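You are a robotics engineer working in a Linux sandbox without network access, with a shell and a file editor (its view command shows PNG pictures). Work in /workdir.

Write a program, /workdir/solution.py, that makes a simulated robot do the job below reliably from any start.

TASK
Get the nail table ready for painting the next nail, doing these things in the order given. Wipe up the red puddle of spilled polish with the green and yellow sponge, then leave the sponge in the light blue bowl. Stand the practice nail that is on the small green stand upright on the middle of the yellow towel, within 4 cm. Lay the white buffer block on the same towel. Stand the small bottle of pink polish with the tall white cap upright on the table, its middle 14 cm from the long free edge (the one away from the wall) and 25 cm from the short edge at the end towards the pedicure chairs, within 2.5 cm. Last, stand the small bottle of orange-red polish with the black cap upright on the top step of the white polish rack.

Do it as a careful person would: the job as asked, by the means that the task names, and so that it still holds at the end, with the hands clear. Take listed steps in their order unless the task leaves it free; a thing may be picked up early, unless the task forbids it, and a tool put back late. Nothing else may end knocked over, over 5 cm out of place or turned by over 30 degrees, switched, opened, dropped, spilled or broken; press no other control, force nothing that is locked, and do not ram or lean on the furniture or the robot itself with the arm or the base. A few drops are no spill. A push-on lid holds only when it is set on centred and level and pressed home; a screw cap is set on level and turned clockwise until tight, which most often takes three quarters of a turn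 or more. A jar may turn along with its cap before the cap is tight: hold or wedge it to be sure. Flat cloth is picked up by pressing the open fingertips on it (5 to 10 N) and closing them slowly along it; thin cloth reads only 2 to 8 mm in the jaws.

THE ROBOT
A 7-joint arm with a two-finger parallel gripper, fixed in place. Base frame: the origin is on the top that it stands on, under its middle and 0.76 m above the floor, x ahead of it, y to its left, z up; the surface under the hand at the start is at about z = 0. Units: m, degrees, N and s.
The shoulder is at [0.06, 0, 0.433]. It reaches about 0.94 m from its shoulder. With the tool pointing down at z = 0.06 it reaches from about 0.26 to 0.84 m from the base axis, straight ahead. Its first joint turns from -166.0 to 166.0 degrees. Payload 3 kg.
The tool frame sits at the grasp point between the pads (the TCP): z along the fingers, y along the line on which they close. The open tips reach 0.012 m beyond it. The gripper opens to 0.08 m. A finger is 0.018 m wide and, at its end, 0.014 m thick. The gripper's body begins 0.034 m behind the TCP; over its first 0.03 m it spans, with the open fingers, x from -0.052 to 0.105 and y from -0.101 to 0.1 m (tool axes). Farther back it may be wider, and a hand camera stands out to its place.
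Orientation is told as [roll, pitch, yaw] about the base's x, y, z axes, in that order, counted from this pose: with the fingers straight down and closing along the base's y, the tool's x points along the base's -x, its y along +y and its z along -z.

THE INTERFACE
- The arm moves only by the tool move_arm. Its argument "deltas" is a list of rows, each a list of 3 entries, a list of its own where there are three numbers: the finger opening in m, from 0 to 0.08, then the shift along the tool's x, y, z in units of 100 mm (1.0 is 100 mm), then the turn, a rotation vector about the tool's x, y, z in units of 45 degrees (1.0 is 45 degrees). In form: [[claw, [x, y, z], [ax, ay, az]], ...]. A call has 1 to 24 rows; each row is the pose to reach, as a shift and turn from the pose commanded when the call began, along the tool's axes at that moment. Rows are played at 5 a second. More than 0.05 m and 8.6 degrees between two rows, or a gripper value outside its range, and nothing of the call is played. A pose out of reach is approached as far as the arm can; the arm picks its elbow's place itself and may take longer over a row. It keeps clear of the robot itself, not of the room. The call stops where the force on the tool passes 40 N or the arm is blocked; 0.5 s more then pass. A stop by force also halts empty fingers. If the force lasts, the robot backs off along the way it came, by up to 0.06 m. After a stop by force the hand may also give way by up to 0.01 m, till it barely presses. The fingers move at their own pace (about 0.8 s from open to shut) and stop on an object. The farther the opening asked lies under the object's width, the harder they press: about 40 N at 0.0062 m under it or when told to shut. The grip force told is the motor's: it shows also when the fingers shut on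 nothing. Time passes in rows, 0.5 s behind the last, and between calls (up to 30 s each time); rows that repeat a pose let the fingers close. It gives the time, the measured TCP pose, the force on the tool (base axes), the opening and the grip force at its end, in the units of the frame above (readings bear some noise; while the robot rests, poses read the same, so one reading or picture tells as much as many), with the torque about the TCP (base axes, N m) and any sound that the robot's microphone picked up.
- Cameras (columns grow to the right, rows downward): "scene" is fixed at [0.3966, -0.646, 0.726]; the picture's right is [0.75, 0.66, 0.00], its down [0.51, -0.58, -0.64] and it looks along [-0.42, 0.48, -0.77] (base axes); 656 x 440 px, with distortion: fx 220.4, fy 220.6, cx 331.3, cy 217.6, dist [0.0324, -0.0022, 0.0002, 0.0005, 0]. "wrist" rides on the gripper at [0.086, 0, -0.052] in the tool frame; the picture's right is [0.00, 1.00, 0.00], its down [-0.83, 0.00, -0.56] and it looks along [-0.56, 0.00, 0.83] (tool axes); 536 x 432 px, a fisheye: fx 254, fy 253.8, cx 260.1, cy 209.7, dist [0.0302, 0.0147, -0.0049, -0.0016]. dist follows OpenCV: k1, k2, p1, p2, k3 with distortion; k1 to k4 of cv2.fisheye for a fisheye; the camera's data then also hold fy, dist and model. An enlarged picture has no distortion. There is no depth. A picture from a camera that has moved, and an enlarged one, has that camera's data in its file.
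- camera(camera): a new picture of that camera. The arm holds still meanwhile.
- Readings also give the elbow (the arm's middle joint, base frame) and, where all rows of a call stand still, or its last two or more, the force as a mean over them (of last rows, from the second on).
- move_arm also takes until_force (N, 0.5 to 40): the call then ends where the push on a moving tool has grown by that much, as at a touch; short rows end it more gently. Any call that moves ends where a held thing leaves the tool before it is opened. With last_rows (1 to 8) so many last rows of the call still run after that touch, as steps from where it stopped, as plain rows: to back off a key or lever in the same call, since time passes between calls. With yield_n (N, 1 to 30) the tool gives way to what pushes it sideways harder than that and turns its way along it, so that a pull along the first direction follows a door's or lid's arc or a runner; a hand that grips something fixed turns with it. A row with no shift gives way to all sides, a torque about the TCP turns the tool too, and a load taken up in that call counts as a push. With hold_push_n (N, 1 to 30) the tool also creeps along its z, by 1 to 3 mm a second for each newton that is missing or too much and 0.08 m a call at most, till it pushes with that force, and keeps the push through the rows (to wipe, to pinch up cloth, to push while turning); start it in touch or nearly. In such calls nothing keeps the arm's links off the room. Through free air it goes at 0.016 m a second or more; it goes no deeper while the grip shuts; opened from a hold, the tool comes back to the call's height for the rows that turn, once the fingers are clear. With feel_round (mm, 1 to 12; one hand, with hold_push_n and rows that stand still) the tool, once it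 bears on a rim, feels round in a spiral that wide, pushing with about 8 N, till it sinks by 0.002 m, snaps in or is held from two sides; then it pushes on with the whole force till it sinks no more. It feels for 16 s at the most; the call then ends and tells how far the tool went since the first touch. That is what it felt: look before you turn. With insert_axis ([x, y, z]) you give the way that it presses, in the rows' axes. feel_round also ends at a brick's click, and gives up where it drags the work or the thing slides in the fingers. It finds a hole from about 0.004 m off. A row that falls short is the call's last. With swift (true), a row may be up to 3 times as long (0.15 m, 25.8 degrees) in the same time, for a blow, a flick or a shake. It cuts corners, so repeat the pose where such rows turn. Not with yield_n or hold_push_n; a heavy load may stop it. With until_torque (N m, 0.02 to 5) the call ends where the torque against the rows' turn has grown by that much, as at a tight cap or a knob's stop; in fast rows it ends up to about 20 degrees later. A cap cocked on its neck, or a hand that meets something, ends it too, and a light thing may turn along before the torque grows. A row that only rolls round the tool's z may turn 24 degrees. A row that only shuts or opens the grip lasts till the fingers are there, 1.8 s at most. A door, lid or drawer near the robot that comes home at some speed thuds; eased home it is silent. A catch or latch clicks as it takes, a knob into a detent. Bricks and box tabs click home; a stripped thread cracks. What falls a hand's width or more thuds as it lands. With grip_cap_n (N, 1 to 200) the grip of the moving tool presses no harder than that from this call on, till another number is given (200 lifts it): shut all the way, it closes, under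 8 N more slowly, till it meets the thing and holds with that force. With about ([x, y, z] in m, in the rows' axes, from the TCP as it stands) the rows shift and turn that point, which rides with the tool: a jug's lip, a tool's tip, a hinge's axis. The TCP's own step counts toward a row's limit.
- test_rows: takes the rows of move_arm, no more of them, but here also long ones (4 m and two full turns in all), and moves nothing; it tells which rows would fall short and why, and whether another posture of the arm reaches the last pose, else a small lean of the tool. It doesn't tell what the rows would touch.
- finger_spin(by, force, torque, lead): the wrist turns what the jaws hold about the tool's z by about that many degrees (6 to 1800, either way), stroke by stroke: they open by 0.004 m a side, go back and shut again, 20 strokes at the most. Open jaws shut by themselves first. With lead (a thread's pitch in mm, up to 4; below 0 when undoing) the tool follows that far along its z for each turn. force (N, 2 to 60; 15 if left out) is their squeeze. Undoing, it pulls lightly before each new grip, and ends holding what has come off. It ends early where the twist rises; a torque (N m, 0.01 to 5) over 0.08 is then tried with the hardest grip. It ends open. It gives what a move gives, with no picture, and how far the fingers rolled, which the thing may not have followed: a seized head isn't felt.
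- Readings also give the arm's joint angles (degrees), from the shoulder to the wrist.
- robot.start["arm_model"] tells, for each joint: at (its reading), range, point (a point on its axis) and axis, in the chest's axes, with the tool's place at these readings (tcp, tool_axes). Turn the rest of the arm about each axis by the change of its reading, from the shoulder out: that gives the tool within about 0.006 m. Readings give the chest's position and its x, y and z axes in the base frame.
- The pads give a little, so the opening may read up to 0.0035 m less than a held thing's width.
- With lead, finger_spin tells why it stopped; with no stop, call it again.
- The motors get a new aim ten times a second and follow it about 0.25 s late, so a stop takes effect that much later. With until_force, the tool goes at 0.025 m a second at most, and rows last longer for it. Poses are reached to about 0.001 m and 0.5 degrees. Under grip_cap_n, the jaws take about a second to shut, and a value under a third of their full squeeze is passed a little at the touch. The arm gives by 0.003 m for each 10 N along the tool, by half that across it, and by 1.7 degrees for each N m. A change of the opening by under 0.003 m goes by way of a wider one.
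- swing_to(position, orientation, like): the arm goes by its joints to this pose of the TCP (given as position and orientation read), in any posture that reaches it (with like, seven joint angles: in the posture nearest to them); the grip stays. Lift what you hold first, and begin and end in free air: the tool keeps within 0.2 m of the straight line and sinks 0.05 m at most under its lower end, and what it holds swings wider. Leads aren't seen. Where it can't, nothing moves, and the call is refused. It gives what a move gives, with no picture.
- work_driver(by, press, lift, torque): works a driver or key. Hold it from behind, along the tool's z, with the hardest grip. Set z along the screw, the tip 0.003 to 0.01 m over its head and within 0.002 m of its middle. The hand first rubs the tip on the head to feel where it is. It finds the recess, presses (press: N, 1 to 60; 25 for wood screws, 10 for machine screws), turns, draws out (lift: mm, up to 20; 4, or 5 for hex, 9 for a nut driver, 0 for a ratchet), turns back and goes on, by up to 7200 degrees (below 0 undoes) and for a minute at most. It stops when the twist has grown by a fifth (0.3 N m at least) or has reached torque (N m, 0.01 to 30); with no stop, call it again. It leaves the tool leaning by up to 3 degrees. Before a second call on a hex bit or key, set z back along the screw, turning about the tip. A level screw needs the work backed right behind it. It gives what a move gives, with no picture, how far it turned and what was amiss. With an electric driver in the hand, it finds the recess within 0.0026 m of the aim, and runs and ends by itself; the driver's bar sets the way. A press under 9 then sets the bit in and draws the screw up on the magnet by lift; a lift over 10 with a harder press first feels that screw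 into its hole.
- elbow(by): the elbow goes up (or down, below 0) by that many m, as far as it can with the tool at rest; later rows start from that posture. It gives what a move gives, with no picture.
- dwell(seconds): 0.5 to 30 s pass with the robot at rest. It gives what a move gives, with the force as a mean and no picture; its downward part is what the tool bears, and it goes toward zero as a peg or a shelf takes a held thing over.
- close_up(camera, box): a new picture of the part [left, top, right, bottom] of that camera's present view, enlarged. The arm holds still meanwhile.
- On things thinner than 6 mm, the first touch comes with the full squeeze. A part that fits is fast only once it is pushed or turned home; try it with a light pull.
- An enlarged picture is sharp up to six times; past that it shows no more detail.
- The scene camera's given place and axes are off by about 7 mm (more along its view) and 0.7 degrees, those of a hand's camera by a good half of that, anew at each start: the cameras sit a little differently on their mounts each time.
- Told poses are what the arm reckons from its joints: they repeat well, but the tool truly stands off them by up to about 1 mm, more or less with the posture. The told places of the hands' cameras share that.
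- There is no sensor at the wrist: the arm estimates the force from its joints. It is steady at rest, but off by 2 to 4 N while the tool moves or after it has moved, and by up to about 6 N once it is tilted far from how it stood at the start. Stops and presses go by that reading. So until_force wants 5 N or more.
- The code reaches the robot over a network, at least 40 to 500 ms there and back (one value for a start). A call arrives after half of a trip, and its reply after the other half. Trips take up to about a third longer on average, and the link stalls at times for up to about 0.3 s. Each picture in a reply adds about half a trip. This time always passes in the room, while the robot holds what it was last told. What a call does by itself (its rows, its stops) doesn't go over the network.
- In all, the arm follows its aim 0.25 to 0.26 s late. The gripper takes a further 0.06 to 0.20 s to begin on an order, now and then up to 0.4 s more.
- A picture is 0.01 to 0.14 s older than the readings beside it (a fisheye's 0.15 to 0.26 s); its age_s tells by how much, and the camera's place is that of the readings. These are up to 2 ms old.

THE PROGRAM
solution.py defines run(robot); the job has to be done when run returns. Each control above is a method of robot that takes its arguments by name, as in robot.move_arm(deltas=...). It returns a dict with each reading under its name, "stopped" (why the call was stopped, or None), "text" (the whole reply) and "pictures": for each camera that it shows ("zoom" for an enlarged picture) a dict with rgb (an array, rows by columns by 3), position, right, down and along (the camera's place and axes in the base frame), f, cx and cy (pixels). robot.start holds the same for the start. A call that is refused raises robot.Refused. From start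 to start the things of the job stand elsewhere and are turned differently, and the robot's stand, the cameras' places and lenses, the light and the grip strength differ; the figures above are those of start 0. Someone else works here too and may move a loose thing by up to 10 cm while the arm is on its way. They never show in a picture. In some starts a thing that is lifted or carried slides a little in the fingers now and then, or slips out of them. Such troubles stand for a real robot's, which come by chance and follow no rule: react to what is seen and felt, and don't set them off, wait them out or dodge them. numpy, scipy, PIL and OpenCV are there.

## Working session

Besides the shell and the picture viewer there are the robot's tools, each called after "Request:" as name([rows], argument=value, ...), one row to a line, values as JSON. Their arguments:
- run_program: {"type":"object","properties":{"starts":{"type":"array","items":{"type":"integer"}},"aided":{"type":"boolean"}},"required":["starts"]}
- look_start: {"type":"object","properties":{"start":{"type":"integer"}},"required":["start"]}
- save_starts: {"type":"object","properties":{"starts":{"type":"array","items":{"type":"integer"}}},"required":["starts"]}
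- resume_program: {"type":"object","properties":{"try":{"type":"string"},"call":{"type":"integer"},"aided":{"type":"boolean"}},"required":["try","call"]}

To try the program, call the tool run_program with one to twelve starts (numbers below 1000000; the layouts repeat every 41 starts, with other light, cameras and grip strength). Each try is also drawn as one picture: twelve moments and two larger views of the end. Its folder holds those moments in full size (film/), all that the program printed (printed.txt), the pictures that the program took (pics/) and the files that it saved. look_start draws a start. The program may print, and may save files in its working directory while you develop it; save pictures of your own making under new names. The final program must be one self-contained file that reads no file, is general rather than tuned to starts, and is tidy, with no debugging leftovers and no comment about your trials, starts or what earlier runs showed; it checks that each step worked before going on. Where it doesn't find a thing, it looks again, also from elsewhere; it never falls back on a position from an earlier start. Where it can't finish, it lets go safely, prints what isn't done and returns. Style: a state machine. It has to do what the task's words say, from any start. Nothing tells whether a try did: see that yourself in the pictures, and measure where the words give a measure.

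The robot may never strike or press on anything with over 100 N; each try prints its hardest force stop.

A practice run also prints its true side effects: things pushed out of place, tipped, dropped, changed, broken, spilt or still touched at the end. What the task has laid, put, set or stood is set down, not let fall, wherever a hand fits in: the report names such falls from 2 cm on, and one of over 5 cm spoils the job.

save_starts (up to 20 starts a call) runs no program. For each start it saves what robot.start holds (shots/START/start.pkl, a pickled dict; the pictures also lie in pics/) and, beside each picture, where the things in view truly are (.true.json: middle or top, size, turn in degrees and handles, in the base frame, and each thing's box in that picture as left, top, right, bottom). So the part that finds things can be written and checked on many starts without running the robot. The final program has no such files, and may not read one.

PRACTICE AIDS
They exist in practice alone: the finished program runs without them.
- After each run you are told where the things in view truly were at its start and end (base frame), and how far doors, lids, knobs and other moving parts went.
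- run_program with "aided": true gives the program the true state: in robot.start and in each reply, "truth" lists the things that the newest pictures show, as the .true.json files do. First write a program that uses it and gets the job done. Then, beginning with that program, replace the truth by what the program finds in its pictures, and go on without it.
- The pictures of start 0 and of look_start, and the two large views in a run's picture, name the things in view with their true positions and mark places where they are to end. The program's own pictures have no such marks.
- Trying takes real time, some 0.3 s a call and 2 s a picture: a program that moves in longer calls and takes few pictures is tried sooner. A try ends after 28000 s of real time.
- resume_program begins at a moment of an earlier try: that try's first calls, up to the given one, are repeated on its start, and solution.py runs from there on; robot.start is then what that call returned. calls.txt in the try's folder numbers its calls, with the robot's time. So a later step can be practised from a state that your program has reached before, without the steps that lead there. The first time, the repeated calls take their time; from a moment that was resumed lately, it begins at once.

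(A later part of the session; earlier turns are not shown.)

```bash
cd /workdir; cat src/a_head.py src/b_view.py
```

```text
"""Gets the nail table ready for painting the next nail.

The hand camera surveys the table, is calibrated on the paint spots of its top, and gives a height map of what
stands there. Things are found by fitting coloured models to the pictures. Grips, set-down poses and paths are
planned against the height map. A state machine (class Job) takes the steps in order and checks each of them.

Units are metres, newtons and radians unless a name or a comment says degrees.
"""
import itertools
import time
from dataclasses import dataclass
from enum import Enum, auto

import cv2
import numpy as np
from scipy import ndimage
from scipy.optimize import minimize
from scipy.spatial import cKDTree
from scipy.spatial.transform import Rotation

UP = np.array([0.0, 0.0, 1.0])
TOOL_DOWN = np.diag([-1.0, 1.0, -1.0])
OPEN = 0.08


class Trouble(Exception):
    """A step did not go as planned."""


# ---------------------------------------------------------------------------------------------------- geometry

def turn(axis, angle):
    """The rotation by an angle, or one for each of many angles, about 'x', 'y' or 'z'."""
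    return Rotation.from_rotvec(np.multiply.outer(angle, np.eye(3)['xyz'.index(axis)])).as_matrix()


def tool_axes(yaw, tilt):
    """The tool's axes, fingers down and closing level. A positive tilt raises the side with the camera."""
    return turn('z', yaw) @ turn('y', tilt) @ TOOL_DOWN


def unit(vector):
    return vector / np.linalg.norm(vector, axis=-1, keepdims=True)


def wrap(angle):
    return (angle + np.pi) % (2 * np.pi) - np.pi


@dataclass
class Pose:
    """A place and axes, or an array of them, in the base frame or in whatever frame they are relative to."""
    p: np.ndarray
    R: np.ndarray

    def __matmul__(self, other):
        return Pose(self.p + (self.R @ other.p[..., None])[..., 0], self.R @ other.R)

    def __getitem__(self, index):
        return Pose(self.p[index], self.R[index])

    def __len__(self):
        return len(self.p)

    def flat(self):
        return Pose(self.p.reshape(-1, 3), self.R.reshape(-1, 3, 3))

    def inverse(self):
        return Pose(-(self.p[..., None, :] @ self.R)[..., 0, :], self.R.swapaxes(-1, -2))

    def apply(self, points):
        return np.asarray(points) @ self.R.swapaxes(-1, -2) + (self.p if self.p.ndim == 1 else self.p[..., None, :])

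    def local(self, points):
        return (np.asarray(points) - self.p) @ self.R

    def shifted(self, shift):
        return Pose(self.p + shift, self.R)

    def distance_to(self, other):
        return np.linalg.norm(self.p - other.p, axis=-1)

    def angle_to(self, other):
        return np.arccos(np.clip(((self.R * other.R).sum((-1, -2)) - 1) / 2, -1, 1))

    @property
    def yaw(self):
        return np.arctan2(self.R[..., 1, 0], self.R[..., 0, 0])


def stack(poses):
    return Pose(np.vstack([pose.flat().p for pose in poses]), np.vstack([pose.flat().R for pose in poses]))


def level_pose(x, y, z=0.0, yaw=0.0):
    x, y, z, yaw = np.broadcast_arrays(x, y, z, yaw)
    return Pose(np.stack([x, y, z], -1).astype(float), turn('z', yaw))


def box_corners(low, high):
    return np.array(list(itertools.product(*zip(low, high))), float)


def box_surface(low, high, spacing):
    ticks = [np.linspace(a, b, int(np.ceil((b - a) / spacing)) + 1) for a, b in zip(low, high)]
    points = np.stack(np.meshgrid(*ticks), -1).reshape(-1, 3)
    return points[(np.isclose(points, low) | np.isclose(points, high)).any(1)]


def box_distance(points, low, high):
    beyond = np.maximum(np.subtract(low, points), np.subtract(points, high))
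    return np.linalg.norm(np.maximum(beyond, 0), axis=-1) + np.minimum(beyond.max(-1), 0)


def rings(*sections):
    """Points on a body of revolution with these (radius, height) sections."""
    angles = np.linspace(0, 2 * np.pi, 20, endpoint=False)
    return np.vstack([np.c_[r * np.cos(angles), r * np.sin(angles), np.full(20, z)] for r, z in sections])


def slab(length, width, bottom, top, corner=0.001):
    """Points on an upright box with rounded corners."""
    points = rings((corner, bottom), (corner, top))
    points[:, :2] += np.sign(points[:, :2] + 1e-9) * [length / 2 - corner, width / 2 - corner]
    return points


# ------------------------------------------------------------------------------------- shapes of robot and things

HAND_BOXES = (((-0.019, -0.101, -0.050), (0.019, 0.101, -0.034)),       # body, in the tool frame
              ((-0.026, -0.103, -0.080), (0.026, 0.103, -0.050)),
              ((-0.032, -0.103, -0.125), (0.032, 0.103, -0.080)),
              ((-0.053, -0.018, -0.085), (-0.026, 0.018, -0.046)),      # box on its back
              ((-0.036, -0.090, -0.155), (0.036, 0.0, -0.125)))         # handle on the wrist
CAMERA_BOXES = (((0.074, -0.015, -0.085), (0.108, 0.015, -0.046)),
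                ((0.030, -0.008, -0.095), (0.076, 0.008, -0.070)))
STAND_BOXES = (((-0.2, -0.125, 0.075), (0.14, 0.215, 0.1)),             # the robot's plate, in the base frame
               ((-0.12, -0.08, 0.1), (0.125, 0.08, 0.5)),               # the arm's foot
               ((-0.19, 0.125, 0.1), (-0.11, 0.205, 1.5)),              # the pole
               ((-0.1, -0.1, 0.0), (0.1, 0.1, 0.075)))                  # under the plate
BASE = Pose(np.zeros(3), np.eye(3))


def finger_boxes(gap):
    right = (((-0.009, gap / 2, -0.008), (0.009, gap / 2 + 0.014, 0.012)),
             ((-0.010, gap / 2 + 0.004, -0.018), (0.010, gap / 2 + 0.020, -0.008)),
             ((-0.011, gap / 2 + 0.004, -0.034), (0.011, gap / 2 + 0.027, -0.018)))
    return right + tuple(((a[0], -b[1], a[2]), (b[0], -a[1], b[2])) for a, b in right)


@dataclass(frozen=True, eq=False)
class Thing:
    """A thing's shape in its own frame (z up from its foot): convex parts, each with its colour class or None."""
    name: str
    main_colour: str
    parts: tuple
    is_round: bool = False

    @property
    def points(self):
        return np.vstack([points for _, points in self.parts])

    @property
    def size(self):
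        return np.ptp(self.points, axis=0)

    @property
    def bulk(self):
        """Closely spaced points on its outside."""
        return self.points if self.is_round else box_surface(self.points.min(0), self.points.max(0), 0.016)


def polish_bottle(name, polish, cap):
    return Thing(name, polish, ((None, rings((0.016, 0.0), (0.016, 0.034))),
                                (polish, rings((0.0145, 0.003), (0.0145, 0.026))),
                                (cap, rings((0.0105, 0.040), (0.0105, 0.050), (0.0085, 0.076)))), True)


RACK_BOXES = (((-0.090, -0.16, 0.0), (0.036, 0.16, 0.011)),             # from under the middle of its top step
              ((-0.090, -0.16, 0.0), (-0.086, 0.16, 0.018)),
              ((-0.029, -0.16, 0.0), (0.032, 0.16, 0.063)),
              ((0.032, -0.16, 0.0), (0.036, 0.16, 0.088)))
RACK = Thing('polish rack', 'white', tuple(('white', box_surface(low, high, 0.065)) for low, high in RACK_BOXES))
TOWEL = Thing('towel', 'yellow', (('yellow', box_surface((-0.142, -0.142, 0.0), (0.142, 0.142, 0.004), 0.03)),))
SPONGE = Thing('sponge', 'green', (('yellow', slab(0.092, 0.063, 0.0, 0.024, 0.008)),
                                   ('green', slab(0.092, 0.063, 0.024, 0.031, 0.008))))
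BOWL = Thing('bowl', 'blue', (('blue', rings((0.035, 0.0), (0.057, 0.022), (0.069, 0.056))),), True)
NAIL = Thing('practice nail', 'green', (('green', rings((0.019, 0.0), (0.019, 0.006))),
                                        ('red or green', rings((0.004, 0.006), (0.007, 0.024)))), True)
BUFFER = Thing('buffer block', 'white', ((None, slab(0.09, 0.025, 0.0, 0.025)),
                                         ('white', slab(0.09, 0.025, 0.022, 0.025))))
PINK = polish_bottle('pink polish', 'pink', 'white')
CORAL = polish_bottle('orange-red polish', 'orange', 'black')
TABLE_DEPTH, TABLE_LENGTH = 0.75, 1.45
TOP_STEP = 0.061
BOTTLE_HEIGHT = 0.076
TOWEL_TOP = 0.005


# ---------------------------------------------------------------------------------------------------- pictures

def within(value, low, high):
    return (value > low) & (value < high)


# Colour classes by redness a, yellowness b and brightness v: logarithms, counted from the bare table top.
COLOURS = {
    'table': lambda a, b, v: within(a, -0.035, 0.045) & within(b, -0.045, 0.075) & (v > -1.0),
    'white': lambda a, b, v: within(a, -0.068, 0.02) & within(b, -0.165, -0.058) & (v > -0.85),
    'wall': lambda a, b, v: within(a, -0.135, -0.072) & within(b, -0.25, -0.14) & (v > -0.9),
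    'floor': lambda a, b, v: within(a, 0.11, 0.25) & within(b, 0.1, 0.32) & (v > -1.0),
    'yellow': lambda a, b, v: within(a, -0.02, 0.2) & (b > 0.17) & (b > 2 * a) & (v > -1.2),
    'green': lambda a, b, v: (a < -0.2) & within(b, -0.17, 0.25) & (v < -0.25),
    'blue': lambda a, b, v: within(a, -0.3, -0.115) & within(b, -0.32, -0.12) & (v > -0.8),
    'pink': lambda a, b, v: (a > 0.24) & within(b, -0.2, 0.03),
    'orange': lambda a, b, v: within(a, 0.28, 0.8) & (b > 0.38 * a) & (v > -1.3),
    'red': lambda a, b, v: (a > 0.5) & within(b, 0.1 * a, 0.55 * a),
    'red or green': lambda a, b, v: (a > 0.3) | (a < -0.2),
    'reddish': lambda a, b, v: a > 0.14,
    'black': lambda a, b, v: (abs(a) < 0.2) & (v < -0.85),
}


def log_colours(rgb):
    r, g, b = np.log(cv2.GaussianBlur(rgb.astype(np.float32), (0, 0), 0.8) + 4).transpose(2, 0, 1)
    return r - g, (r + g) / 2 - b, (r + g + b) / 3


class Lens:
    """The hand camera: its fisheye, how it sits off its told place, and the table's tint as it shows it."""
    RIM = 1.08

    def __init__(self, picture):
        self.f = np.array([picture['f'], picture.get('fy', picture['f'])])
        self.centre = np.array([picture['cx'], picture['cy']])
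        self.dist = np.r_[picture['dist'][::-1], 1.0]
        self.shape = picture['rgb'].shape[:2]
        self.rays = self.to_rays(np.dstack(np.meshgrid(np.arange(self.shape[1]), np.arange(self.shape[0]))))
        self.error = np.zeros(6)
        self.tint = None

    def to_rays(self, pixels):
        flat = (pixels - self.centre) / self.f
        radius = np.linalg.norm(flat, axis=-1, keepdims=True) + 1e-9
        angle = radius
        for _ in range(6):
            angle = radius / np.polyval(self.dist, angle ** 2)
        return np.concatenate([flat / radius * np.sin(angle), np.cos(angle)], -1)

    def to_pixels(self, points):
        radius = np.hypot(points[..., 0], points[..., 1]) + 1e-9
        angle = np.minimum(np.arctan2(radius, points[..., 2]), 1.4)
        return points[..., :2] * (angle * np.polyval(self.dist, angle ** 2) / radius)[..., None] * self.f + self.centre

    def correction(self, error=None):
        error = self.error if error is None else error
        return Pose(error[:3], Rotation.from_rotvec(error[3:]).as_matrix())

    def calibrate(self, views):
        """Finds the mounting error that makes the views agree on where the table's paint spots are."""
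        spots = [view.spot_rays() for view in views]
        owner = np.repeat(np.arange(len(views)), [len(rays) for rays in spots])
        stiffness = np.repeat([0.004, 0.007], 3) ** -2.0

        def on_table(error):
            cameras = [view.told @ self.correction(error) for view in views]
            return np.vstack([meet_level(c.p, rays @ c.R.T, 0.0)[:, :2] for c, rays in zip(cameras, spots)])

        for spread in np.geomspace(0.012, 0.0015, 30):
            places = on_table(self.error)
            slopes = np.dstack([(on_table(self.error + step) - places) / 1e-4 for step in 1e-4 * np.eye(6)])
            pairs = cKDTree(places).query_pairs(3 * spread, output_type='ndarray')
            i, j = pairs[owner[pairs[:, 0]] != owner[pairs[:, 1]]].T
            gaps, slopes = places[i] - places[j], slopes[i] - slopes[j]
            weights = np.exp(-0.5 * (gaps ** 2).sum(1) / spread ** 2) / spread ** 2 / len(views)
            self.error = self.error - np.linalg.solve(
                np.einsum('n,nai,naj->ij', weights, slopes, slopes) + np.diag(stiffness),
                np.einsum('n,nai,na->i', weights, slopes, gaps) + stiffness * self.error)

    def find_tint(self, views):
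        """The table's tint is the commonest one among the bright things seen ahead of the robot."""
        tints = []
        for view in views:
            ground = view.ground()
            near = view.valid & (np.hypot(ground[..., 0], ground[..., 1]) < 0.55) & (ground[..., 0] > 0)
            near &= view.v > np.median(view.v[near]) - 0.3
            tints.append(np.c_[view.a[near], view.b[near]])
        tints = np.vstack(tints)
        counts, a, b = np.histogram2d(*tints.T, np.arange(-0.5, 0.7, 0.01))
        i, j = np.unravel_index(ndimage.gaussian_filter(counts, 1.5).argmax(), counts.shape)
        self.tint = np.median(tints[(abs(tints - [a[i], b[j]]) < 0.04).all(1)], axis=0)


def meet_level(origin, rays, height):
    """Where rays meet a level plane; those that don't point down end far away."""
    return origin + rays * ((height - origin[2]) / np.minimum(rays[..., 2:], -0.02))


class View:
    """One picture of the hand camera. Screens are the (frame, box) pairs that stand in the way, like the hand."""

    def __init__(self, picture, lens, screens):
        self.lens = lens
        axes = np.array([picture['right'], picture['down'], picture['along']]).T
        self.told = Pose(np.array(picture['position'], float), Rotation.from_matrix(axes).as_matrix())
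        self.green = np.ascontiguousarray(picture['rgb'][..., 1])
        self.a, self.b, self.v = log_colours(picture['rgb'])
        self.valid = (lens.rays[..., 2] > np.cos(Lens.RIM)) & ~self.hidden_by(screens)
        self.exposure = None
        self.masks = {}

    @property
    def camera(self):
        return self.told @ self.lens.correction()

    def hidden_by(self, screens):
        hidden = np.zeros(self.lens.rays[::2, ::2].shape[:2], bool)
        for frame, (low, high) in screens:
            camera = frame.inverse() @ self.camera
            rays = self.lens.rays[::2, ::2] @ camera.R.T + 1e-9
            near, far = (np.subtract(low, 0.003) - camera.p) / rays, (np.add(high, 0.003) - camera.p) / rays
            hidden |= np.minimum(near, far).max(-1).clip(0) < np.maximum(near, far).min(-1)
        return cv2.resize(hidden.astype(np.uint8), self.lens.shape[::-1], interpolation=cv2.INTER_NEAREST) > 0

    def project(self, points):
        return self.lens.to_pixels(self.camera.local(points))

    def ground(self, height=0.0):
        """For each pixel, where it meets the level plane at this height."""
        camera = self.camera
        return meet_level(camera.p, self.lens.rays @ camera.R.T, height)

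    def sample(self, image, points):
        """The image's values where these points show; zero outside the picture."""
        pixels = np.rint(self.project(points)).astype(np.int32) + 1
        padded = np.pad(image, 1)
        return padded[pixels[..., 1].clip(0, padded.shape[0] - 1), pixels[..., 0].clip(0, padded.shape[1] - 1)]

    def mask(self, colour):
        if colour not in self.masks:
            a, b = self.a - self.lens.tint[0], self.b - self.lens.tint[1]
            if self.exposure is None:
                plain = self.valid & (abs(a - 0.03) < 0.08) & within(b, -0.14, 0.4)
                self.exposure = np.percentile(self.v[plain if plain.any() else self.valid], 60)
            self.masks[colour] = COLOURS[colour](a, b, self.v - self.exposure) & self.valid
        return self.masks[colour]

    def blobs(self, colour, least=12):
        """The connected patches of a colour, each as its pixels' rows and columns."""
        mask = cv2.morphologyEx(self.mask(colour).astype(np.uint8), cv2.MORPH_OPEN, np.ones((2, 2), np.uint8))
        labels, _ = ndimage.label(mask)
        return [patch for patch in ndimage.value_indices(labels, ignore_value=0).values() if len(patch[0]) >= least]

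    def spot_rays(self):
        """Rays, in the camera's axes, to small dark spots on a plain ground."""
        sharp = cv2.GaussianBlur(self.green.astype(np.float32), (0, 0), 0.8)
        depth = np.log(cv2.medianBlur(self.green, 13) + 5.0) - np.log(sharp + 5)
        _, _, stats, _ = cv2.connectedComponentsWithStats((depth > 0.09).astype(np.uint8))
        valid, spots = np.pad(self.valid, 4), []
        for x, y, width, height, area in stats[1:]:
            if area < 3 or max(width, height) > 14 or not valid[y:y + height + 8, x:x + width + 8].all():
                continue
            patch = depth[y - 4:y + height + 4, x - 4:x + width + 4]
            if abs(np.r_[patch[0], patch[-1], patch[:, 0], patch[:, -1]]).max() < 0.07:
                row, column = ndimage.center_of_mass(np.maximum(patch - 0.3 * patch.max(), 0))
                spots.append((x - 4 + column, y - 4 + row))
        return self.lens.to_rays(np.reshape(spots, (-1, 2)))


# ---------------------------------------------------------------------------------------------- finding things

class Outline:
    """Compares a thing's drawn parts with the colours of one view, in a window round a first guess."""

    def __init__(self, view, thing, guess, slack=0.02):
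        self.thing, self.lens, self.camera = thing, view.lens, view.camera
        points = guess.apply(thing.points)
        pixels = view.project(points)
        margin = 4 + slack * self.lens.f[0] / np.linalg.norm(points.mean(0) - self.camera.p)
        size = np.array(self.lens.shape[::-1])
        self.origin = (pixels.min(0) - margin).clip(0, size - 2).astype(int)
        end = (pixels.max(0) + margin).clip(self.origin + 2, size).astype(int)
        window = np.s_[self.origin[1]:end[1], self.origin[0]:end[0]]
        self.in_sight = view.sample(view.valid, points).mean()
        self.valid = view.valid[window]
        self.seen = {colour: view.mask(colour)[window] for colour, _ in thing.parts if colour}
        self.bare = (view.mask('table') | view.mask('wall'))[window]
        self.loss = 0.4 * self.valid + 0.6 * self.bare
        self.gain = {colour: cv2.GaussianBlur(np.where(seen, 1, -self.loss).astype(np.float32), (0, 0), 1.0)
                     for colour, seen in self.seen.items()}
        self.gain[None] = 0.5 * self.gain[thing.main_colour].clip(0)
        self.area = sum(cover.sum() for cover in self.draw(guess).values()) + 1.0

    def draw(self, pose):
        """How much of each pixel each colour covers; later parts hide earlier ones."""
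        in_camera = self.camera.inverse() @ pose
        covers = {colour: np.zeros(self.valid.shape, np.uint8) for colour, _ in self.thing.parts}
        for colour, points in self.thing.parts:
            pixels = self.lens.to_pixels(in_camera.apply(points)) - self.origin
            hull = cv2.convexHull(np.rint(pixels * 16).astype(np.int32))
            for other, cover in covers.items():
                cv2.fillConvexPoly(cover, hull, 255 * (other == colour), cv2.LINE_AA, 4)
        return {colour: cover / np.float32(255) for colour, cover in covers.items()}

    def fitness(self, pose):
        return sum(np.vdot(cover, self.gain[colour]) for colour, cover in self.draw(pose).items()) / self.area

    def likeness(self, pose):
        """The overlap, from 0 to 1, of the drawn parts with their colours, marked down for colour round them."""
        covers, hits, misses = self.draw(pose), 0, 0
        outside = sum(covers.values()) < 0.5
        for colour, seen in self.seen.items():
            drawn = covers[colour] > 0.5
            reach = 3 + 2 * int(0.25 * np.sqrt(drawn.sum()))
            near = cv2.dilate(drawn.astype(np.uint8), np.ones((reach, reach), np.uint8)) > 0
            hits += (drawn & seen).sum()
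            misses += self.loss[drawn & ~seen].sum() + (near & seen & outside).sum()
        return hits / (hits + misses + 1)

    def see_through(self, pose):
        """The share of the coloured parts through which bare table or wall shows."""
        drawn = sum(cover for colour, cover in self.draw(pose).items() if colour) > 0.9
        return (drawn & self.bare).sum() / (drawn.sum() + 1)


def best_pose(outlines, pose_of, steps):
    """The pose, of those that pose_of makes from some numbers near zero, that fits the outlines best."""
    def misfit(x):
        pose = pose_of(x * steps)
        return -sum(outline.fitness(pose) for outline in outlines)

    x = np.zeros(len(steps))
    for size in (1.0, 0.4):
        simplex = x + size * np.vstack([np.zeros(len(steps)), np.eye(len(steps))])
        x = minimize(misfit, x, method='Nelder-Mead',
                     options={'initial_simplex': simplex, 'xatol': 0.04, 'fatol': 1.0, 'maxfev': 40 * len(steps)}).x
    return pose_of(x * steps)


def outlines_of(thing, pose, views, slack):
    least = 0.5 if len(views) > 1 else 0.25
    return [o for o in (Outline(view, thing, pose, slack) for view in views) if o.in_sight > least]


def refine(thing, guess, views):
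    """Slides and turns a guess on its level till it fits the views."""
    step = max(0.004, 0.04 * thing.size.max())
    outlines = sorted(outlines_of(thing, guess, views, 5 * step), key=lambda o: -o.in_sight * o.likeness(guess))[:3]
    if thing.is_round and guess.R[2, 2] > 0.99:
        return best_pose(outlines, lambda x: guess.shifted(np.r_[x, 0]), np.array([step, step]))
    return best_pose(outlines, lambda x: Pose(guess.p + np.r_[x[:2], 0], turn('z', x[2]) @ guess.R),
                     np.array([step, step, 0.12]))


def agreement(thing, pose, views):
    """The likeness in the better half of the views that have the pose in sight, less what shows through."""
    outlines = outlines_of(thing, pose, views, 0.01)
    if not outlines:
        return 0.0
    scores = sorted((outline.likeness(pose) for outline in outlines), reverse=True)
    return np.mean(scores[:len(scores) // 2 + 1]) - np.mean([outline.see_through(pose) for outline in outlines])


def guesses(thing, view, floor):
    """First guesses at a standing thing's pose, from the patches of its main colour that are about its size."""
    points = np.vstack([points for colour, points in thing.parts if colour == thing.main_colour])
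    middle, size = (points.min(0) + points.max(0)) / 2, np.ptp(points, axis=0)
    length, width = max(size[:2]), min(size[:2])
    ground = view.ground(floor + middle[2])[..., :2]
    for patch in view.blobs(thing.main_colour):
        (x, y), sides, angle = cv2.minAreaRect(ground[patch].astype(np.float32))
        if 0.6 * length < max(sides) < 1.3 * length + 1.5 * size[2] and min(sides) > 0.35 * width:
            yaw = np.radians(angle + 90 * ((sides[1] > sides[0]) != (size[1] > size[0])))
            for half in (0, np.pi) if abs(middle[0]) > 0.01 else (0,):
                yield level_pose(x, y, floor, yaw + half) @ level_pose(-middle[0], -middle[1])


def find(thing, views, allowed, floor=0.0, hints=()):
    """The thing's best pose among the allowed ones, and how well the views agree with it."""
    candidates = [guess for view in views for guess in guesses(thing, view, floor) if allowed(guess)] + list(hints)
    leaders = []
    for guess in sorted(candidates, key=lambda guess: -agreement(thing, guess, views)):
        if len(leaders) < 4 and all(np.linalg.norm(guess.p - other.p) > 0.02 for other in leaders):
            leaders.append(refine(thing, guess, views))
    return max(((pose, agreement(thing, pose, views)) for pose in leaders), key=lambda x: x[1], default=(None, 0.0))
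```

```bash
cd /workdir; cat src/c_table.py src/d_arm.py src/e_plan.py
```

```text
# --------------------------------------------------------------------------------------------------- the table
# The table's frame has its origin at the corner of the long free edge and the end by the pedicure chairs, which
# is the left end as one faces the wall. Its x points to the wall and its y to the left: the table lies at y < 0.

def level_grid(xs, ys, z=0.0):
    return np.dstack(np.meshgrid(xs, ys, [z], indexing='ij'))


def share_seen(views, colours, points):
    """For each point, the share of the views with it in sight that show one of these colours there."""
    hits = sum(view.sample(np.any([view.mask(c) for c in colours], 0), points).astype(float) for view in views)
    return hits / np.maximum(sum(view.sample(view.valid, points).astype(float) for view in views), 1)


def guess_table(views):
    """The table's frame, roughly: where a top of its size covers most table and least floor, and meets the wall."""
    cell, half = 0.01, 150
    ticks = cell * np.arange(-half, half + 1)
    top, floor, wall = (share_seen(views, colours, level_grid(ticks, ticks))
                        for colours in (('table', 'yellow'), ('floor',), ('wall',)))
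    depth, length = round(TABLE_DEPTH / cell), round(TABLE_LENGTH / cell)
    fits = []
    for degrees in range(0, 360, 2):
        spin = cv2.getRotationMatrix2D((half, half), -degrees, 1.0)
        inside, behind = (cv2.warpAffine(image, spin, top.shape) for image in (top - floor - wall, wall - floor))
        score = cv2.boxFilter(inside, -1, (length, depth), anchor=(length - 1, 0), normalize=False)
        score[:-depth] += cv2.boxFilter(behind, -1, (length, 15), anchor=(length - 1, 0), normalize=False)[depth:]
        i, j = np.unravel_index(score.argmax(), score.shape)
        fits.append((score[i, j], degrees, ticks[i], ticks[j]))
    score, degrees, x, y = max(fits)
    if score < 0.2 * depth * length:
        raise Trouble('the table is not in sight')
    return level_pose(0, 0, 0, np.radians(degrees)) @ level_pose(x, y)


def table_edge(views, frame, along, place):
    """Offset and slope of the step from table to no table; place(along, outward) gives table coordinates."""
    outward = np.arange(-0.15, 0.15, 0.002)
    points = np.dstack(np.broadcast_arrays(*place(along[:, None], outward), 0.0))
    share = share_seen(views, ('table', 'yellow'), frame.apply(points))
    step = ndimage.correlate1d(share, np.r_[np.ones(10), -np.ones(10)] / 10, mode='nearest')
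    clear = step.max(1) > 0.5
    along, across = along[clear], outward[step.argmax(1)][clear] - 0.001
    lines = [np.polyfit(along[[i, j]], across[[i, j]], 1)
             for i, j in itertools.combinations(range(0, len(along), 4), 2) if along[j] - along[i] > 0.1]
    lines = [line for line in lines if abs(line[0]) < 0.08]
    if not lines:
        raise Trouble("the table's edge is not in sight")
    on_line = max((abs(np.polyval(line, along) - across) < 0.004 for line in lines), key=np.sum)
    return np.polyfit(along[on_line], across[on_line], 1)[::-1]


def fit_table(views, frame):
    """Sets a rough frame of the table true on the free edge and on the end."""
    for _ in range(2):
        offset, slope = table_edge(views, frame, np.arange(-TABLE_LENGTH, 0, 0.01), lambda along, out: (-out, along))
        frame = frame @ level_pose(-offset, 0, 0, np.arctan(slope))
    offset, slope = table_edge(views, frame, np.arange(0.02, TABLE_DEPTH - 0.1, 0.005), lambda *place: place)
    return frame @ level_pose(0, offset + slope * TABLE_DEPTH / 3)


def is_on_table(frame, points, margin=0.0):
    x, y, _ = np.moveaxis(frame.local(points), -1, 0)
    return within(x, margin, TABLE_DEPTH - margin) & within(-y, margin, TABLE_LENGTH - margin)


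class Chart:
    """A grid of cells over the table, for maps of what lies and stands on it."""
    CELL = 0.004
    TALLEST = 0.22          # taken for the height of what no view shows

    def __init__(self, table):
        self.table = table
        self.frame = table @ level_pose(-0.3, -TABLE_LENGTH - 0.1)
        self.points = self.frame.apply(level_grid(np.arange(0, TABLE_DEPTH + 0.31, self.CELL),
                                                  np.arange(0, TABLE_LENGTH + 0.2, self.CELL)))
        self.shape = self.points.shape[:2]
        self.on_table = is_on_table(table, self.points)

    def cells(self, points):
        cells = np.rint(self.frame.local(points)[..., :2] / self.CELL).astype(np.int32)
        return cells[..., 0].clip(0, self.shape[0] - 1), cells[..., 1].clip(0, self.shape[1] - 1)

    def grown(self, cover, margin):
        size = 2 * round(margin / self.CELL) + 1
        return cv2.dilate(cover.astype(np.uint8), cv2.getStructuringElement(cv2.MORPH_ELLIPSE, (size, size))) > 0

    def footprint(self, points, margin=0.0):
        """The cells under the convex hull of some points."""
        hull = cv2.convexHull(np.rint(self.frame.local(points)[:, 1::-1] / self.CELL * 16).astype(np.int32))
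        return self.grown(cv2.fillConvexPoly(np.zeros(self.shape, np.uint8), hull, 1, cv2.LINE_8, 4), margin)

    def background(self, view, flat):
        """The pixels that show the bare table, the wall, the floor or the flat things at these cells."""
        ground = view.ground()
        on_table, behind = is_on_table(self.table, ground, -0.01), self.table.local(ground)[..., 0] > TABLE_DEPTH
        clear = (on_table & view.mask('table') | behind & view.mask('wall')
                 | ~on_table & ~behind & view.mask('floor')
                 | flat[self.cells(ground)] & (view.mask('yellow') | view.mask('reddish')))
        return cv2.erode(clear.astype(np.uint8), np.ones((3, 3), np.uint8)) > 0

    def carve(self, views, flat):
        """Heights of what stands on the table: each column ends where the views show a gap in it."""
        backgrounds = [self.background(view, flat) for view in views]
        heights = np.zeros(self.shape, np.float32)
        growing = is_on_table(self.table, self.points, 0.012) & ~self.footprint(box_corners(*STAND_BOXES[0]), 0.012)
        for z in np.arange(0.008, self.TALLEST, 0.008):
            points = self.points[growing] + z * UP
            empty = np.any([view.sample(clear, points) for view, clear in zip(views, backgrounds)], 0)
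            heights[growing] = np.where(empty, heights[growing], z + 0.004)
            growing &= heights > z - 0.016
        heights = cv2.morphologyEx(heights, cv2.MORPH_OPEN, np.ones((3, 3), np.uint8))
        return heights * self.grown(heights > 0.015, 0.008)


def find_puddle(views, chart):
    """The cells of the largest flat red patch on the table."""
    labels, count = ndimage.label((share_seen(views, ('red',), chart.points) > 0.6) & chart.on_table)
    areas = np.bincount(labels.ravel(), minlength=2)[1:] * chart.CELL ** 2
    if areas.max() < 0.0008:
        raise Trouble('the puddle is not in sight')
    return labels == 1 + areas.argmax()


def find_slot(views, rack):
    """From where to where along the rack its top step is free."""
    along = np.arange(-0.16, 0.161, 0.004)
    above_step = np.stack(np.meshgrid(along, [-0.008, 0.0, 0.008], TOP_STEP + np.arange(0.008, 0.07, 0.008),
                                      indexing='ij'), -1)[..., [1, 0, 2]]
    clear = share_seen(views, ('white', 'wall', 'table'), rack.apply(above_step)).mean((1, 2))
    labels, count = ndimage.label(clear > 0.75 * clear.max())
    free = along[labels == 1 + np.bincount(labels)[1:].argmax()]
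    if np.ptp(free) < 0.05:
        raise Trouble("no free place is in sight on the rack's top step")
    return free[0], free[-1]


# ----------------------------------------------------------------------------------------------------- the arm

SHOULDER = np.array([0.06, 0.0])


def to_station(tools):
    """Tool poses as azimuth, radius and height from the first joint's axis, twist of the wrist, and tilt."""
    x, y = np.moveaxis(tools.p[..., :2] - SHOULDER, -1, 0)
    azimuth, yaw = np.arctan2(y, x), np.arctan2(-tools.R[..., 0, 1], tools.R[..., 1, 1])
    twist = wrap(azimuth - yaw + np.pi / 4) - np.pi / 4
    return np.stack([azimuth, np.hypot(x, y), tools.p[..., 2], twist,
                     np.arctan2(tools.R[..., 2, 0], -tools.R[..., 2, 2])], -1)


def from_station(stations):
    azimuth, radius, height, twist, tilt = np.asarray(stations).T
    return Pose(np.stack([SHOULDER[0] + radius * np.cos(azimuth), SHOULDER[1] + radius * np.sin(azimuth), height], -1),
                tool_axes(azimuth - twist, tilt))


def straight(start, goal, step=0.005):
    """Poses on the straight way from one pose to another, the first left out."""
    count = 1 + int(max(start.distance_to(goal) / step, start.angle_to(goal) / 0.04))
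    shares = np.arange(1, count + 1)[:, None] / count
    spin = Rotation.from_matrix(start.R.T @ goal.R).as_rotvec()
    return Pose(start.p + shares * (goal.p - start.p), start.R @ Rotation.from_rotvec(shares * spin).as_matrix())


class Linkage:
    """The arm's kinematics, for many postures at once."""

    def __init__(self, start):
        model, chest = start['arm_model'], np.array(start['chest position'])
        self.at = np.radians(model['at'])
        self.low, self.high = np.radians(model['range']).T
        self.points, self.axes = np.array(model['point']) + chest, unit(np.array(model['axis']))
        self.tool = Pose(np.array(model['tcp']) + chest, Rotation.from_matrix(model['tool_axes']).inv().as_matrix())

    def forward(self, angles):
        """The tool's poses, and a point on each joint's axis and the axis itself."""
        link, points, axes = stack([BASE] * len(angles)), [], []
        for point, axis, angle in zip(self.points, self.axes, (angles - self.at).T):
            points.append(link.p + link.R @ point)
            axes.append(link.R @ axis)
            spin = Rotation.from_rotvec(np.outer(angle, axis)).as_matrix()
            link = link @ Pose(point - spin @ point, spin)
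        return link @ self.tool, np.stack(points, 1), np.stack(axes, 1)

    def solve(self, tools):
        """Joint angles for these poses with the elbow up, and by how much each pose is missed."""
        angles = np.tile(np.radians([0.0, 10, 0, 130, 0, 40, 0]), (len(tools), 1))
        angles[:, [0, 6]] = to_station(tools)[:, [0, 3]]
        angles, misses = angles.clip(self.low, self.high), np.ones(len(tools))
        for _ in range(30):
            busy = misses > 0.0005
            if not busy.any():
                break
            now, points, axes = self.forward(angles[busy])
            error = np.c_[tools.p[busy] - now.p, 0.15 * np.cross(now.R, tools.R[busy], axis=1).sum(-1)]
            jacobian = np.dstack([np.cross(axes, now.p[:, None] - points), 0.3 * axes])
            slack = np.minimum(angles[busy] - self.low, self.high - angles[busy])
            weighted = jacobian * ((slack / 0.25).clip(0.01, 1) * [1, 1, 0.1, 1, 1, 1, 1])[..., None]
            gram = jacobian.swapaxes(1, 2) @ weighted + 1e-4 * np.eye(6)
            step = (weighted @ np.linalg.solve(gram, error[..., None]))[..., 0]
            step *= np.minimum(1, 0.35 / (abs(step).max(1, keepdims=True) + 1e-9))
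            angles[busy] = (angles[busy] + step).clip(self.low, self.high)
            misses[busy] = np.linalg.norm(error, axis=1)
        return angles, misses


class Arm:
    """The robot's controls, in terms of poses."""

    def __init__(self, robot):
        self.robot = robot
        self.claw = OPEN
        self.read(robot.start)

    def read(self, reply):
        self.pose = Pose(np.array(reply['position'], float),
                         Rotation.from_euler('xyz', reply['orientation'], degrees=True).as_matrix() @ TOOL_DOWN)
        self.gap = reply['finger_gap']
        self.joints = np.radians(reply['joint angles'])
        self.stopped = reply.get('stopped')

    def rows(self, poses):
        shifts = self.pose.inverse() @ poses
        turns = Rotation.from_matrix(shifts.R).as_rotvec(degrees=True)
        return [[self.claw, (10 * shift).tolist(), (spin / 45).tolist()] for shift, spin in zip(shifts.p, turns)]

    def play(self, poses, **options):
        """Moves through poses, one to a row. Tells whether it got through without a stop."""
        for first in range(0, len(poses), 20):
            self.read(self.robot.move_arm(deltas=self.rows(poses[first:first + 20]), **options))
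            if self.stopped or self.pose.distance_to(poses[:first + 20][-1]) > 0.008:
                return False
        return True

    def follow(self, path, step=0.04, **options):
        """Moves along closely spaced poses, in rows no longer than the step."""
        kept, last = [], self.pose
        for index in range(len(path) - 1):
            if last.distance_to(path[index + 1]) > step or last.angle_to(path[index + 1]) > np.radians(7.5):
                kept.append(index)
                last = path[index]
        return self.play(path[kept + [len(path) - 1]], **options)

    def move_to(self, goal, step=0.03, **options):
        return self.follow(straight(self.pose, goal, min(step, 0.005)), step, **options)

    def set_fingers(self, opening, **options):
        self.claw = float(opening)
        self.play(stack([self.pose] * 2), **options)

    def swing(self, goal, angles):
        orientation = Rotation.from_matrix(goal.R @ TOOL_DOWN).as_euler('xyz', degrees=True)
        self.read(self.robot.swing_to(position=goal.p.tolist(), orientation=orientation.tolist(),
                                      like=np.degrees(angles).tolist()))

    def raise_elbow(self):
        self.read(self.robot.elbow(by=0.3))

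    def picture(self):
        time.sleep(0.25)        # a picture is up to this much older than the call
        return self.robot.camera(camera='wrist')['pictures']['wrist']


# ---------------------------------------------------------------------------------------------------- planning

HAND_POINTS = np.vstack([box_surface(low, high, 0.015) for low, high in HAND_BOXES + CAMERA_BOXES])
WRIST_POINTS = rings(*[(0.046, z) for z in np.arange(-0.15, -0.29, -0.04)])
NO_POINTS = np.zeros((0, 3))
HOVER = 0.08            # how far before a grip or a set-down the hand stops to look
BLOCKED = 1000.0        # the cost of a pose that would touch something or is out of reach


def hand_points(gap):
    return np.vstack([box_surface(low, high, 0.01) for low, high in finger_boxes(gap)] + [HAND_POINTS, WRIST_POINTS])


def backed_off(tools, distance):
    """The poses from which the hand comes to these: back along a line halfway between its own axis and plumb."""
    return tools.shifted(distance * unit(UP - tools.R[..., 2]))


def crowding(clearance, wanted=0.025):
    return (np.clip(1 - clearance / wanted, 0, None) * 3) ** 2


class Room:
    """How far points are from the wall, the robot's stand and what stands on the table, up to 0.08 m."""
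    REACH, LEVELS = 20, 76

    def __init__(self, chart):
        self.chart = chart
        levels = chart.CELL * np.arange(self.LEVELS)[:, None, None]
        fixed = (TABLE_DEPTH - chart.table.local(chart.points)[..., 0]).clip(0).astype(np.float32) ** 2
        for low, high in STAND_BOXES:
            level_part = box_distance(chart.points[..., :2], low[:2], high[:2]).clip(0) ** 2
            plumb_part = np.maximum(low[2] - levels, levels - high[2]).clip(0) ** 2
            fixed = np.minimum(fixed, level_part.astype(np.float32) + plumb_part.astype(np.float32))
        self.fixed = np.minimum(fixed / chart.CELL ** 2, self.REACH ** 2).astype(np.uint16)
        self.squares = self.fixed

    def furnish(self, heights):
        self.squares = self.fixed.copy()
        rises = np.arange(self.REACH, dtype=np.uint16)[:, None, None] ** 2
        for level in range(1, 1 + round(heights.max() / self.chart.CELL)):
            free = (heights < (level - 0.5) * self.chart.CELL).astype(np.uint8)
            level_part = (cv2.distanceTransform(free, cv2.DIST_L2, 5).clip(0, self.REACH) ** 2).astype(np.uint16)
            above = self.squares[level:level + self.REACH]
            np.minimum(above, level_part + rises[:len(above)], out=above)
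        np.minimum(self.squares[0], self.squares[1], out=self.squares[0])

    def distance(self, points):
        """For points in the chart's frame."""
        x, y, z = np.moveaxis(np.rint(points / self.chart.CELL).astype(np.int32), -1, 0)
        return self.squares.take(np.ravel_multi_index((z, x, y), self.squares.shape, mode='clip'))

    def clearance(self, poses, points):
        """For each pose, the least distance of these points of its frame."""
        poses = self.chart.frame.inverse() @ poses
        squares = [self.distance(poses[first:first + 200].apply(points)).min(1, initial=self.REACH ** 2)
                   for first in range(0, len(poses), 200)]
        return np.sqrt(np.concatenate(squares + [[]])) * self.chart.CELL


@dataclass
class Site:
    """The poses that a thing may have where the hand works on it, and what takes up room there."""
    stances: Pose
    gap: float
    load: np.ndarray                    # the thing's points that have to stay clear, in its own frame
    sweep: tuple = ()                   # shifts of the thing, in its own frame, that belong to the work
    preference: np.ndarray = 0.0        # a cost for each stance


class Planner:
    def __init__(self, linkage, room):
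        self.linkage, self.room = linkage, room

    def posture_cost(self, tools):
        """Grows as a joint nears its stop, the arm its full stretch, or the forearm something in the room."""
        angles, misses = self.linkage.solve(tools)
        slack = np.minimum(angles - self.linkage.low, self.linkage.high - angles)
        cost = (np.clip(1 - slack / [0.3, 0.3, 0.3, 0.2, 0.3, 0.3, 0.4], 0, None) ** 2).sum(1) * 12
        cost += crowding(angles[:, 3] - 0.5, 0.6) + abs(angles[:, 2])
        elbow, wrist = self.linkage.forward(angles)[1][:, [3, 5]].swapaxes(0, 1)
        forearm = wrist[:, None] + np.array([0.0, 0.2, 0.4])[:, None] * (elbow - wrist)[:, None]
        squares = self.room.distance(self.room.chart.frame.local(forearm)).min(1)
        clearance = np.sqrt(squares) * self.room.chart.CELL - 0.06
        return cost + crowding(clearance, 0.02) + BLOCKED * ((misses > 0.002) | (clearance < 0))

    def site_costs(self, site, grips, now):
        """The cost of each stance (rows) with each grip (columns); grips are tool poses in the thing's frame."""
        stances = site.stances[np.repeat(np.arange(len(site.stances)), len(grips))]
        tools = (site.stances[:, None] @ grips).flat()
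        hand = hand_points(site.gap)
        cost = 0.3 * abs(to_station(tools)[:, 3] - to_station(now)[3])
        cost += BLOCKED * (tools.apply(HAND_POINTS[::3])[..., 2].min(1) < 0.008)
        shifts = [backed_off(tools, distance).p - tools.p for distance in (0.0, 0.02, 0.045, HOVER)]
        hand_room, load_room = np.ones((2, len(tools)))
        for shift in shifts + [stances.R @ np.array(stroke) for stroke in site.sweep]:
            free = (cost < BLOCKED) & (hand_room > 0.003)
            hand_room[free] = np.minimum(hand_room[free], self.room.clearance(tools.shifted(shift)[free], hand))
            load = self.room.clearance(stances.shifted(shift)[free], site.load)
            load_room[free] = np.minimum(load_room[free], load)
            cost[free] += 8 * (load < 0.003)
        cost += crowding(hand_room) + BLOCKED * (hand_room < 0.003) + 0.5 * crowding(load_room, 0.015)
        for poses in (tools, backed_off(tools, HOVER)):
            free = cost < BLOCKED
            if free.any():
                cost[free] += 0.5 * self.posture_cost(poses[free]) ** 1.2
        return cost.reshape(-1, len(grips)) + np.reshape(site.preference, (-1, 1))

    def path(self, start, goal, points, loaded):
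        """Poses from one tool pose to another: up, round the first joint and down, as low as is safe if loaded."""
        ends, options = to_station(stack([start, goal])), []
        for cruise, (near, far) in itertools.product((0.0, 0.13, 0.16, 0.19, 0.23, 0.28, 0.34),
                                                     ((0.0, 1.0), (0.3, 0.58), (0.35, 0.4))):
            raised = np.maximum(ends, [-np.inf, near, cruise, -np.inf, -np.inf])
            drawn_in = np.minimum(raised, [np.inf, far, np.inf, np.inf, np.inf])
            corners = [ends[0], raised[0], drawn_in[0], drawn_in[1], raised[1], ends[1]]
            legs = [np.linspace(a, b, 2 + int(np.linalg.norm((b - a) * [max(a[1], b[1]), 1, 1, 0, 0]) / 0.012
                                              + abs((b - a) @ [1, 0, 0, -1, 0]) / 0.05 + abs(b - a)[4] / 0.05))[1:]
                    for a, b in zip(corners, corners[1:])]
            path = from_station(np.vstack(legs))
            clearance = self.room.clearance(path, points)
            if clearance.min() >= min(0.008, clearance[0], clearance[-1]):
                height = path.p[:, 2].mean()
                options.append((0.3 * crowding(clearance, 0.04).sum() + 0.03 * len(path) + 15 * height * loaded, path))
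        for _, path in sorted(options, key=lambda option: option[0]):
            if self.posture_cost(path[2::2]).max() < BLOCKED:
                return path
        raise Trouble('there is no free way')
```

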